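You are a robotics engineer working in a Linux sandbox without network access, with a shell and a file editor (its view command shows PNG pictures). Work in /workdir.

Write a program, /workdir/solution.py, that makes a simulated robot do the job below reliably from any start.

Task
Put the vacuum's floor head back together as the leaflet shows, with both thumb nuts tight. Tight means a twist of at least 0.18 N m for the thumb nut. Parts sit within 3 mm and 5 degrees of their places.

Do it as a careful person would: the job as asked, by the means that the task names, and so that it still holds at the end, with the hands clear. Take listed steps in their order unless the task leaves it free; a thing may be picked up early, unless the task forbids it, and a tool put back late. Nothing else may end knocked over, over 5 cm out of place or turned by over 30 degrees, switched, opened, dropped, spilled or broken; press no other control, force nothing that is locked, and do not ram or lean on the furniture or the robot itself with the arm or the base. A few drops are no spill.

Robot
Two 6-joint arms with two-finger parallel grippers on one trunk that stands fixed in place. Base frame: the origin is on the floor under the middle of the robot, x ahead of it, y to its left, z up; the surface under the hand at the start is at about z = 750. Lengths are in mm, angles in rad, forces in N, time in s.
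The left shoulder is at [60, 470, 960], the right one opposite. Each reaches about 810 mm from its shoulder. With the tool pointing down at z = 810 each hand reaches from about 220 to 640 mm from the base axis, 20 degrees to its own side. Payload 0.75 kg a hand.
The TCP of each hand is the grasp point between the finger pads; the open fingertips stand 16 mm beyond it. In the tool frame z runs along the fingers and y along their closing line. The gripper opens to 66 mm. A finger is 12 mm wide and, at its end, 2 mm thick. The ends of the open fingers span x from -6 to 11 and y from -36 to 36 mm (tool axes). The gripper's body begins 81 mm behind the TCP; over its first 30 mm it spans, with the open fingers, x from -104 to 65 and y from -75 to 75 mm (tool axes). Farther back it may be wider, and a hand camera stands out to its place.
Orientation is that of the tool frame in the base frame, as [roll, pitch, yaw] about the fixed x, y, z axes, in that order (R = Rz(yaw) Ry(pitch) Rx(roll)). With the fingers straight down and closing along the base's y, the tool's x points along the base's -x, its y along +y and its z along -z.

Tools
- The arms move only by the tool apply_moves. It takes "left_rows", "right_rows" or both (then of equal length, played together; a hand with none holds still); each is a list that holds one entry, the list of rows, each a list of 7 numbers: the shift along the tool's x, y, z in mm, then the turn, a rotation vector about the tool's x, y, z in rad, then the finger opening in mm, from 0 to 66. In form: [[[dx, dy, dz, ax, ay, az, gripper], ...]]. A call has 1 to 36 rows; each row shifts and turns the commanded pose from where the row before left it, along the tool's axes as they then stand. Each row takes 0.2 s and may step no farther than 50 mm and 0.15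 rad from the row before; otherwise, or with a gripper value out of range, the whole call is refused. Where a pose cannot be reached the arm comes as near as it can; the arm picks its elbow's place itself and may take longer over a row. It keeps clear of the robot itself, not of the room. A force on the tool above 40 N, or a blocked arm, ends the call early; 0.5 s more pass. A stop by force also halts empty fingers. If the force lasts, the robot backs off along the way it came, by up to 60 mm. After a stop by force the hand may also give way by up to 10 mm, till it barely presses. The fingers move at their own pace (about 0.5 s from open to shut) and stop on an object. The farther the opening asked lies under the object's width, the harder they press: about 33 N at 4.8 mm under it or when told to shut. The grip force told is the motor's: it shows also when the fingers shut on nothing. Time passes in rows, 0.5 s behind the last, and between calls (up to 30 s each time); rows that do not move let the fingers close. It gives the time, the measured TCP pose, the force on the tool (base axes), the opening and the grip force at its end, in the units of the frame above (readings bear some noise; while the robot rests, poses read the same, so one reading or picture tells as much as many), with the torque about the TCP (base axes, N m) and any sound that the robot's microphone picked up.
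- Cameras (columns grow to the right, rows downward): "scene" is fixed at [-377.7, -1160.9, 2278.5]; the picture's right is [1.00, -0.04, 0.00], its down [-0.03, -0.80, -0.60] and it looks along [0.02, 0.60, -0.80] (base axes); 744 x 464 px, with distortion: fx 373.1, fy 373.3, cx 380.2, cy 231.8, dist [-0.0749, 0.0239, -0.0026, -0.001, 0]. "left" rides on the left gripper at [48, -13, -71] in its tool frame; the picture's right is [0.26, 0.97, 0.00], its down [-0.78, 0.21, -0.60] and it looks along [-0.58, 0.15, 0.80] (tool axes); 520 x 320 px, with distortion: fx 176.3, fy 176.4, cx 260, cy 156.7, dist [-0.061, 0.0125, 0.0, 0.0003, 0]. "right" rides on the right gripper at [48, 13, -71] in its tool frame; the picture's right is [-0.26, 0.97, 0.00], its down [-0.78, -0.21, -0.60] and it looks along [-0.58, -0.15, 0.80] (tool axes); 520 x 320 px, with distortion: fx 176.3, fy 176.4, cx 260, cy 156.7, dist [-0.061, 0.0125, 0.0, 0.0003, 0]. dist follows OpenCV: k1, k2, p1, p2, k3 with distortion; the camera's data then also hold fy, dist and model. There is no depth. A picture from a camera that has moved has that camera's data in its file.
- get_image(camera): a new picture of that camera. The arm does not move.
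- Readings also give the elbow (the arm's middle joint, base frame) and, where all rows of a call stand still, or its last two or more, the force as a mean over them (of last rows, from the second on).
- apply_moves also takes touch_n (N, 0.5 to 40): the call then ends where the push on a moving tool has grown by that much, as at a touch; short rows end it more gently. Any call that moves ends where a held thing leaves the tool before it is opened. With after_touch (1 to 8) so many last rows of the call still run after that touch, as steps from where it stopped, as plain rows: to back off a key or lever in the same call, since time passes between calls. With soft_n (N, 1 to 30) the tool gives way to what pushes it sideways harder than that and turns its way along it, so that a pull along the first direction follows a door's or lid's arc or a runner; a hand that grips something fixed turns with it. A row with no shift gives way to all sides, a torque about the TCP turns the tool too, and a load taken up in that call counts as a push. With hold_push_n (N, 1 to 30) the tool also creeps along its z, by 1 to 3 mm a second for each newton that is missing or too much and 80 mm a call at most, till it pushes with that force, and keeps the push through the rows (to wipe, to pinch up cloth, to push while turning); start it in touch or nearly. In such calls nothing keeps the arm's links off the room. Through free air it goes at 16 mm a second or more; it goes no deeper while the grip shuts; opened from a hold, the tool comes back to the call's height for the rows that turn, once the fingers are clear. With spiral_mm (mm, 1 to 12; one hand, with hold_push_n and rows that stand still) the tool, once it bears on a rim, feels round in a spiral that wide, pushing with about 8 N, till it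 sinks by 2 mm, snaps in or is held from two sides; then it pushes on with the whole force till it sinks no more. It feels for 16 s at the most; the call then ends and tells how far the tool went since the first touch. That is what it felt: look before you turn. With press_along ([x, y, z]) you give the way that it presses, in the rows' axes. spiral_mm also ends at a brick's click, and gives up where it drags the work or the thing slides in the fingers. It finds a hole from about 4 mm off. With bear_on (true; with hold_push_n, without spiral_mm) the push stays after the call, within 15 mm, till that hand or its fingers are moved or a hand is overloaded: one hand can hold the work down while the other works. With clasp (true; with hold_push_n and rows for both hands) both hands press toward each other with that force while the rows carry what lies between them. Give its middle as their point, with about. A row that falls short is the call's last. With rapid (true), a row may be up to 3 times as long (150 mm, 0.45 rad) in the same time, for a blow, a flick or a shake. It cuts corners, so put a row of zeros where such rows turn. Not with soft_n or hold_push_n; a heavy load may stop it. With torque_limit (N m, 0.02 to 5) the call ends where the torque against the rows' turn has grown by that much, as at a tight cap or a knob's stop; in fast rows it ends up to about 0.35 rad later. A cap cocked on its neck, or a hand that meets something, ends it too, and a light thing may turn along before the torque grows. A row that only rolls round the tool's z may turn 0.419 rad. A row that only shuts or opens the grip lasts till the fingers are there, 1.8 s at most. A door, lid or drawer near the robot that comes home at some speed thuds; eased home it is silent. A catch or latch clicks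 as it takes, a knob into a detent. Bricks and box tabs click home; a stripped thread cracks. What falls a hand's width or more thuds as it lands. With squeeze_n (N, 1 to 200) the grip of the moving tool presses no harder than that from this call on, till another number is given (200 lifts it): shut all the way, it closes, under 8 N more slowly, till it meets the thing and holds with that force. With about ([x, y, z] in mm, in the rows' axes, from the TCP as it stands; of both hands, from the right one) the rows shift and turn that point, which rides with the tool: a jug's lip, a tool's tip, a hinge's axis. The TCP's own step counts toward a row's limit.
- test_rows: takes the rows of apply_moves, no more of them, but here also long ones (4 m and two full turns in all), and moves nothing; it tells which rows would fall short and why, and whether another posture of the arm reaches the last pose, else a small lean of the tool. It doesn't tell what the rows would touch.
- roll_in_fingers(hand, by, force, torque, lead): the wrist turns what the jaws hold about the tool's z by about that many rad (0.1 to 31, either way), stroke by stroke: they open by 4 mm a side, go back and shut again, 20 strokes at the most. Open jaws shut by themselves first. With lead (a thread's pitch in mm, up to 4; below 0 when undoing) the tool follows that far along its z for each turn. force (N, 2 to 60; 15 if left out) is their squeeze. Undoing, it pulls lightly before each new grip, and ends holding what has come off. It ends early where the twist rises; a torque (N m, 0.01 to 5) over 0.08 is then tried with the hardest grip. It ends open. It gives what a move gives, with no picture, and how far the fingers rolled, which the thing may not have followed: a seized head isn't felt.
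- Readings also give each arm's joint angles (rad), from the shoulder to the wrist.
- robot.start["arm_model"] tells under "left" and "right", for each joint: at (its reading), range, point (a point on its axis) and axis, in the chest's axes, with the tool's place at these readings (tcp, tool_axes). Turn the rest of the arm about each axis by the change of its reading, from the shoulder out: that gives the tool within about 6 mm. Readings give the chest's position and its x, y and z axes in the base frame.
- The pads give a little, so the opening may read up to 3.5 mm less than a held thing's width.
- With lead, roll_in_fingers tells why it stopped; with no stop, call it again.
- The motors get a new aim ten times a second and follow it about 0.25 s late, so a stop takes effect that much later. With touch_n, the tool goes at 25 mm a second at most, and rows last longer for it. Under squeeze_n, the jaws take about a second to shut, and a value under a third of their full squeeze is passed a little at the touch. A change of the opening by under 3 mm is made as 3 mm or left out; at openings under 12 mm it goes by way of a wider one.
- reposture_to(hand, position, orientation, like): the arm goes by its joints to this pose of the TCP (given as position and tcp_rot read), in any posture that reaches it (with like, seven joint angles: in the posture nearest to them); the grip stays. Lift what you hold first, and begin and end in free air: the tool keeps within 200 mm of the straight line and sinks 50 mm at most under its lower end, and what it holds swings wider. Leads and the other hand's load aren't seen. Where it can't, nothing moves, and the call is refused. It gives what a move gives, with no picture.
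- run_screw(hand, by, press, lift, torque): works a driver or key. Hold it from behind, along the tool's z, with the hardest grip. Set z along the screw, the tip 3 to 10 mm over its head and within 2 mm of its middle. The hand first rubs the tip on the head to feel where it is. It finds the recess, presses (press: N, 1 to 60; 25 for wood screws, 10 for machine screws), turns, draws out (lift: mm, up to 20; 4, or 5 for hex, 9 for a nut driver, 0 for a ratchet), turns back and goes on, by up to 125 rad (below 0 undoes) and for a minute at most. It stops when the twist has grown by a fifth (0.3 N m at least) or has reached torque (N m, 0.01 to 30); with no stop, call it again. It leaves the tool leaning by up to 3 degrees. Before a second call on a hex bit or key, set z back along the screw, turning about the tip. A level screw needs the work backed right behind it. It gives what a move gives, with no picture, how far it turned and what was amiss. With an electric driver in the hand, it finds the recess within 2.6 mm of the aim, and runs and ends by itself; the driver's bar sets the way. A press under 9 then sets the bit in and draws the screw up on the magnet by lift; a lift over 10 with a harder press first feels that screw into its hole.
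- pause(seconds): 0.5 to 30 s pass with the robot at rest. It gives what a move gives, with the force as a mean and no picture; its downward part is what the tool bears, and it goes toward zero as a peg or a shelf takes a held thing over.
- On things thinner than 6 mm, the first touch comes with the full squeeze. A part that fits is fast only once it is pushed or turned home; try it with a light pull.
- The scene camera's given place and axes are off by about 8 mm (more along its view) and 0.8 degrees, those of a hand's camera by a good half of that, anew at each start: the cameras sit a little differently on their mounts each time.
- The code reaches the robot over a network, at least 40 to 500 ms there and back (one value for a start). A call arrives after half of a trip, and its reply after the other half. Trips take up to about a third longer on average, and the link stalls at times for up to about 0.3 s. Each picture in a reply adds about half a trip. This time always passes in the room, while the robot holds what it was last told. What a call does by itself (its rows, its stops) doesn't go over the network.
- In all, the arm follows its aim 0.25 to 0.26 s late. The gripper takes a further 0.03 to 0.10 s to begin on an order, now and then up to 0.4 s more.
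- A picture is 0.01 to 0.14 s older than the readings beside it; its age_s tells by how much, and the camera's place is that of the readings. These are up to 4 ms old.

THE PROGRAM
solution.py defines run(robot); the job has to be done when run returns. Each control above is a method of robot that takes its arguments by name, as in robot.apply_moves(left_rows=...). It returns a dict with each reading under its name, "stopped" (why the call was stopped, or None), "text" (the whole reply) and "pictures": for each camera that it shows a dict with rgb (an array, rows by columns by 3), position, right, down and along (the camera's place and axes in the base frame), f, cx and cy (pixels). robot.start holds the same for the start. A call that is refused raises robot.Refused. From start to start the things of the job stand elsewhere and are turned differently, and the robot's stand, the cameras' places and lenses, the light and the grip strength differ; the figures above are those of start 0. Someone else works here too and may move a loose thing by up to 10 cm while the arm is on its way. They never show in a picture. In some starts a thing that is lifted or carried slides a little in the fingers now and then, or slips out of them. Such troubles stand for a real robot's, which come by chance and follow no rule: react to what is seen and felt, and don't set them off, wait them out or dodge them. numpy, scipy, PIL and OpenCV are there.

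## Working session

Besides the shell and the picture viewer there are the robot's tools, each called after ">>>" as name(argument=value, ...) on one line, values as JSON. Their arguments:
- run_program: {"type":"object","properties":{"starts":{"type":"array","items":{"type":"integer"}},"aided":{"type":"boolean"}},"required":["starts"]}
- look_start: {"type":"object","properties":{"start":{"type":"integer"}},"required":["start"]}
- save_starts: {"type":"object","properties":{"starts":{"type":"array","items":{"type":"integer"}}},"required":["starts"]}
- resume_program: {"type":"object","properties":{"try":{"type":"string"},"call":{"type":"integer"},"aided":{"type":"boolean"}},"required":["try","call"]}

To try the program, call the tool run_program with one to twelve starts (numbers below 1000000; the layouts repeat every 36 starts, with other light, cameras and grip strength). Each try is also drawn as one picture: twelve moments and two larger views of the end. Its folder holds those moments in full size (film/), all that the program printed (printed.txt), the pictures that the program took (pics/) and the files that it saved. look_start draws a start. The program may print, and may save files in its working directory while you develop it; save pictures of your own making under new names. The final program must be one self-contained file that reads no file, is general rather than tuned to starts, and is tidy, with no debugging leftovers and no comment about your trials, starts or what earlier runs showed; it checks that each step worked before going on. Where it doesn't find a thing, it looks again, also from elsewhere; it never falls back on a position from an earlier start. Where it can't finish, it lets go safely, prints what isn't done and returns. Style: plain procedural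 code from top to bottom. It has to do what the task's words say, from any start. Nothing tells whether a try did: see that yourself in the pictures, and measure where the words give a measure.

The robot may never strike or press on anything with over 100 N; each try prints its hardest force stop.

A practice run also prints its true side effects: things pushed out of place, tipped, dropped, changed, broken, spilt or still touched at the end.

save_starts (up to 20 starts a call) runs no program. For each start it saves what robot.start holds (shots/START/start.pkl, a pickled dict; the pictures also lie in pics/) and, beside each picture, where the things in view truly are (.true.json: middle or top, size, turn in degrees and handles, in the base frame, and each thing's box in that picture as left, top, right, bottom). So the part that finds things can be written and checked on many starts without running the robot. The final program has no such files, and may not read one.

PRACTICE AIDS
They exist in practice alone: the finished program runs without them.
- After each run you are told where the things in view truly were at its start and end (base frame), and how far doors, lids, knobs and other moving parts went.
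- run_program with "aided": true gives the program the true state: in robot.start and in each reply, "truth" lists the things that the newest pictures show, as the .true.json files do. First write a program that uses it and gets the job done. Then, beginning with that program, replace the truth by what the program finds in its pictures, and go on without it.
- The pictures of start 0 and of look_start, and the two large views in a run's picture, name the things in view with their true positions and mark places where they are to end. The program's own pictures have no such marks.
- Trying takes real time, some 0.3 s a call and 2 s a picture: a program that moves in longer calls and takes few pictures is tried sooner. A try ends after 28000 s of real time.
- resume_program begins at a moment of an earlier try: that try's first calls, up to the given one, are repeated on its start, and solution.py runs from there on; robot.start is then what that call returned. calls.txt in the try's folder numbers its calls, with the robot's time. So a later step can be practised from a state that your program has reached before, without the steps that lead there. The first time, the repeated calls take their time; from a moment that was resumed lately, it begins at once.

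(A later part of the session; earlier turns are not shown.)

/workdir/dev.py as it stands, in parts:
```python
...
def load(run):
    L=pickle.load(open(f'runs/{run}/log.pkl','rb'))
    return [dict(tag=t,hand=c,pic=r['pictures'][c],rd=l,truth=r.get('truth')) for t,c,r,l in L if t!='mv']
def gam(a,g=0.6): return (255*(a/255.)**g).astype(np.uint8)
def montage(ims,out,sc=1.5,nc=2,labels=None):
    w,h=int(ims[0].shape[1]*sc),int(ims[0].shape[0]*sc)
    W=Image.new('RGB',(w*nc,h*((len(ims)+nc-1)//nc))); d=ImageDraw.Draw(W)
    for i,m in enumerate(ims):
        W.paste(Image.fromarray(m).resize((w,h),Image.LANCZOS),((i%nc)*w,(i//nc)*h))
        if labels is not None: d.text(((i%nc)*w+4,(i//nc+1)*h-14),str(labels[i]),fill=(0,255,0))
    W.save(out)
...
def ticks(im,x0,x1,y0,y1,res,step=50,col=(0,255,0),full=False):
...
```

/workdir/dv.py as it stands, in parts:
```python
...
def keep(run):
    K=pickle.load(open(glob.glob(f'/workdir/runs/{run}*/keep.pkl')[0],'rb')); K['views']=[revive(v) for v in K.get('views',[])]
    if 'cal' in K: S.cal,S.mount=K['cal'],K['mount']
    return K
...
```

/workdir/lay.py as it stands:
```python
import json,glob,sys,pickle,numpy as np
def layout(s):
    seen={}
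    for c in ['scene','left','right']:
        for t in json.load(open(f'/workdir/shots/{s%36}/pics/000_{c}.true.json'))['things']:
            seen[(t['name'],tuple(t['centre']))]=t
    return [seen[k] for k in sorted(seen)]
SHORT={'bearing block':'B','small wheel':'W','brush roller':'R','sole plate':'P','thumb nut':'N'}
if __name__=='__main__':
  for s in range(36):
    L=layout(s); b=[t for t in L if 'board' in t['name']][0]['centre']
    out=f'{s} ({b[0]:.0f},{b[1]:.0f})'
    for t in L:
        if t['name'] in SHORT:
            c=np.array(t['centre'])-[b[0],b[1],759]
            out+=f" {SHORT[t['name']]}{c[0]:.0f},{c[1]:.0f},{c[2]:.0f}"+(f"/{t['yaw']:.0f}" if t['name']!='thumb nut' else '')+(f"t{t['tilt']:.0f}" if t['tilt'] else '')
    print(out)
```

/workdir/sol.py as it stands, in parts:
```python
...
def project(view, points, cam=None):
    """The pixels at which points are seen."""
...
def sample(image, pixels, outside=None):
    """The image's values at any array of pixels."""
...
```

View /workdir/pics/a.png

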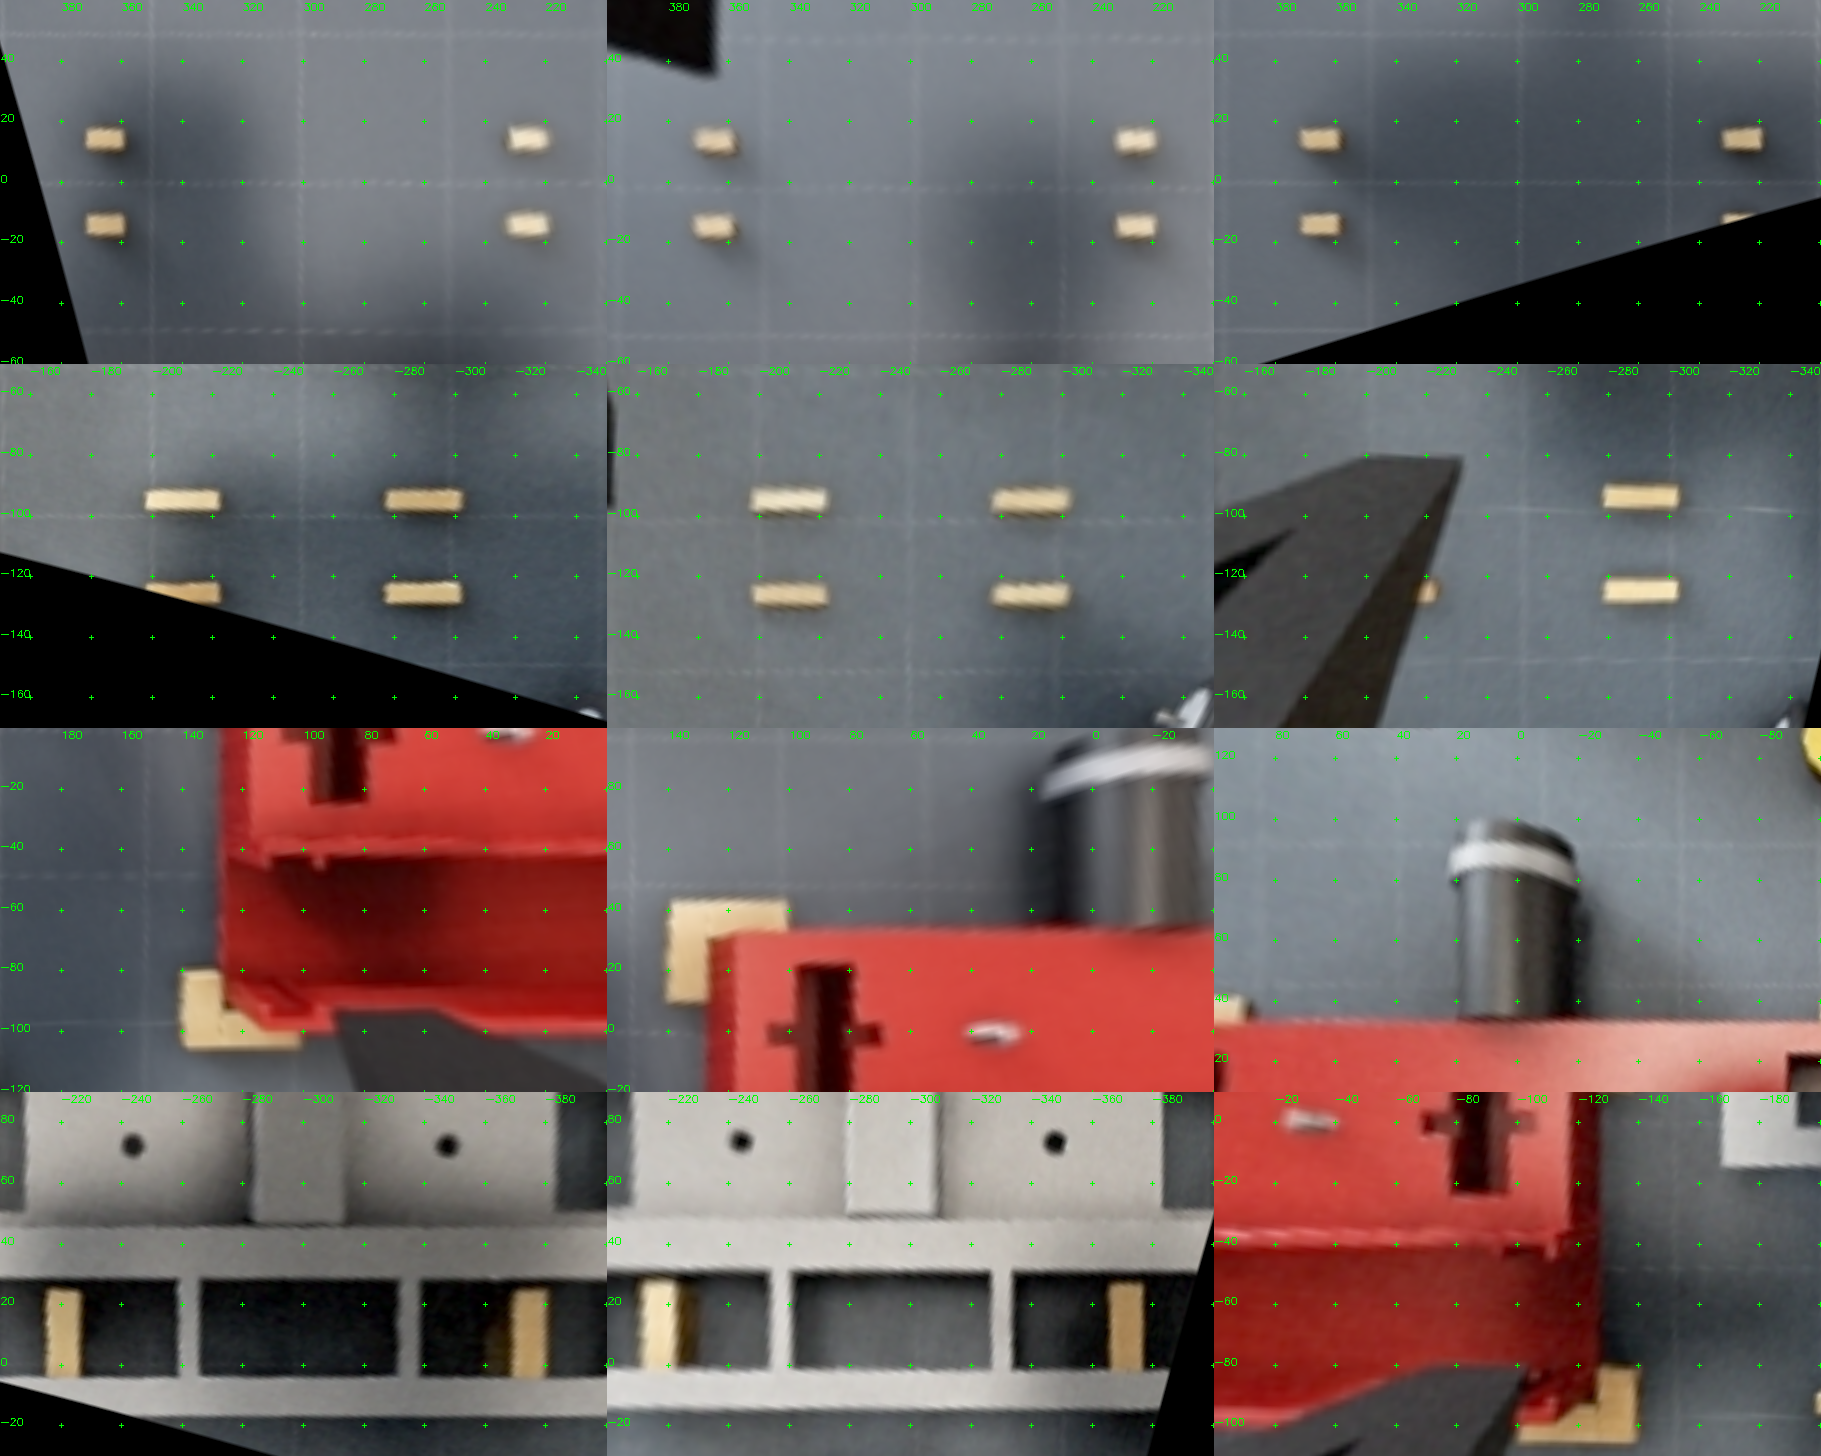

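```bash
cd /workdir && cat runs/021_start17/printed.txt | cut -c1-200 | head -40; cat runs/021_start17/calls.txt | head -5; cat runs/021_start17/calls.txt | tail -3; python - <<'E'
import pickle
L=pickle.load(open('/workdir/runs/021_start17/log.pkl','rb'))
print(L[-3][2]['text']); print(L[-3][2].keys())
E
cat > t10.py <<'E'
from dv import *
from dev import ticks
def rect(v,z,x0,x1,y0,y1,res):
    xs=np.arange(x1,x0,-res); ys=np.arange(y1,y0,-res)
    P=np.stack([*np.meshgrid(xs,ys,indexing='ij'),np.full((len(xs),len(ys)),z)],-1)
    return ticks(gam(sample(v.rgb,project(v,P),0).clip(0,255),.75),x0,x1,y0,y1,res,20)
K=keep('016_start2'); V=K['views']
ims=[rect(V[i],15,-40,160,-440,-160,.5) for i in (9,10,12,13)]
montage(ims,'pics/a.png',1,2)
E
python t10.py
```

```text
board [591.65 105.79 757.74   0.02] d [-146.65 -105.79]
grip at [-88.  60.  10.] [ 0.  0. -1.]
[ 0.7 -0.   0.1] [ -3. -12.   5.] 6.8
0 True [ 0.1  0.  -0. ] [ 1. -9.  0.] [-15.  -1.  14.  -7.  -5. -13.] [11. -7.  3.]
1 True [-2.2 -1.  -0. ] [  2. -19.  11.] [-27.  -2.  15. -14.   1.  -9.] [14. -6.  3.]
2 True [-3.9 -1.1 -0. ] [  3. -23.  21.] [-41.  -5.  21. -18.   1. -12.] [18. -6.  0.]
3 True [-4.6 -0.9  0.2] [  4. -33.  26.] [-56.  -6.  24. -26.   6. -18.] [21. -5. -0.]
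4 True [-8.  -1.7  0. ] [  5. -41.  33.] [-67.  -3.  18. -33.  15. -19.] [24. -6. -2.]
5 True [-20.4  -8.    0.1] [ 13. -30.  37.] [-62.  -0.  12. -33.   3.  -9.] [16. -1.  2.]
6 True [-20.5  -8.    0.1] [ 13. -37.  46.] [-79.  -4.  19. -39.   5. -14.] [21. -1.  1.]
7 True [-35.6 -19.6  -0.2] [ 14. -29.  49.] [-64.  -1.  12. -34.   2.   1.] [15. -0.  4.]
8 True [-35.7 -19.7  -0.2] [ 11. -39.  54.] [-81.  -1.  11. -39.  10.  -8.] [19. -1.  3.]
9 True [-35.9 -19.6  -0.1] [ 11. -45.  62.] [-98.  -2.  15. -44.  13. -15.] [22. -1.  2.]
10 True [-50.5 -31.6  -0.1] [ 13. -36.  64.] [-83.  -3.  16. -39.   3.  -0.] [17. -0.  3.]
11 True [-50.6 -31.7  -0.1] [ 14. -42.  74.] [-100.   -4.   18.  -46.    5.   -4.] [20.  2.  3.]
12 True [-68.9 -47.5  -0.1] [ 11. -36.  64.] [-76.  -1.  13. -39.   5.   8.] [15. -1.  4.]
13 True [-69.  -47.6  -0. ] [ 10. -40.  76.] [-94.  -1.  14. -42.   7.   3.] [19. -1.  3.]
14 True [-69.  -47.6  -0. ] [ 13. -45.  85.] [-111.   -3.   16.  -49.    7.   -2.] [21.  0.  3.]
15 True [-92.3 -66.7  -0.1] [  9. -35.  64.] [-76.  -0.  11. -38.   4.   7.] [14. -0.  5.]
16 True [-92.3 -66.7  -0.1] [ 12. -40.  78.] [-93.  -1.  12. -45.   4.   8.] [14.  3.  4.]
17 True [-92.6 -67.   -0. ] [ 16. -45.  92.] [-110.   -1.   12.  -52.    4.    8.] [13.  8.  3.]
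18 True [-119.7  -88.3   -0.2] [ 10. -35.  59.] [-67.   1.   8. -40.   3.  12.] [9. 2. 5.]
19 True [-119.7  -88.2   -0.2] [ 13. -37.  71.] [-85.   1.   7. -44.   2.   8.] [9. 8. 5.]
20 True [-119.8  -88.4   -0.1] [ 15. -41.  85.] [-102.    3.    4.  -48.    3.    7.] [ 7. 14.  3.]
21 True [-138.6 -101.1   -0.1] [ 16. -36.  67.] [-79.   6.  -1. -45.   1.  11.] [ 5. 12.  6.]
[-138.6 -101.1   -0.1] [ 16. -36.  67.]
   [41] apply_moves: left hand out of reach, approached as far as the arm can: row 1 (row 1: the arm can't take that pose from this posture; short by 0.0 mm and 0.07 rad)
True [450.82  18.75 758.61   0.2 ]
1 3.6 s apply_moves
2 6.0 s apply_moves
3 6.2 s get_image
4 8.9 s apply_moves
5 9.0 s get_image
42 79.6 s apply_moves
43 84.7 s apply_moves
44 84.8 s get_image
clock: 79.6
left_position: [320.9, 35.4, 831.8]
left_tcp_rot: [3.101, -0.047, 1.702]
left_ft_force: [-0.2, 0.5, -5.5]
left_mean force: [0.68, 0.68, -6.19]
left_torque: [-0.13, -0.11, -0.06]
left_grip_width: 20.5
left_grasp_force: 0.1
left_joint angles: [1.052, 0.696, 0.0, 1.29, -0.061, 1.187, -0.367]
left_elbow: [178.0, 263.1, 1152.0]
right_position: [332.8, -398.0, 974.4]
right_tcp_rot: [3.122, 0.002, -3.138]
right_ft_force: [7.0, 3.3, 1.8]
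right_mean force: [7.72, 3.33, 1.32]
right_torque: [-0.11, 0.07, -0.06]
right_grip_width: 65.9
right_grasp_force: 0.1
right_joint angles: [0.244, -0.211, 0.0, 2.093, 0.021, 1.255, 0.234]
right_elbow: [56.0, -471.1, 1266.0]
left joints allow a turn about the tool's z of: [2.618, -3.316]
chest position: [-0.0, 0.1, 959.9]
chest axes: [[1.0, 0.0, 0.0], [0.0, 1.0, 0.0], [0.0, 0.0, 1.0]]
dict_keys(['stopped', 'text', 'clock', 'left_position', 'left_tcp_rot', 'left_ft_force', 'left_mean force', 'left_torque', 'left_grip_width', 'left_grasp_force', 'left_joint angles', 'left_elbow', 'right_position', 'right_tcp_rot', 'right_ft_force', 'right_mean force', 'right_torque', 'right_grip_width', 'right_grasp_force', 'right_joint angles', 'right_elbow', "left joints allow a turn about the tool's z of", 'chest position', 'chest axes', 'truth', 'pictures'])
```

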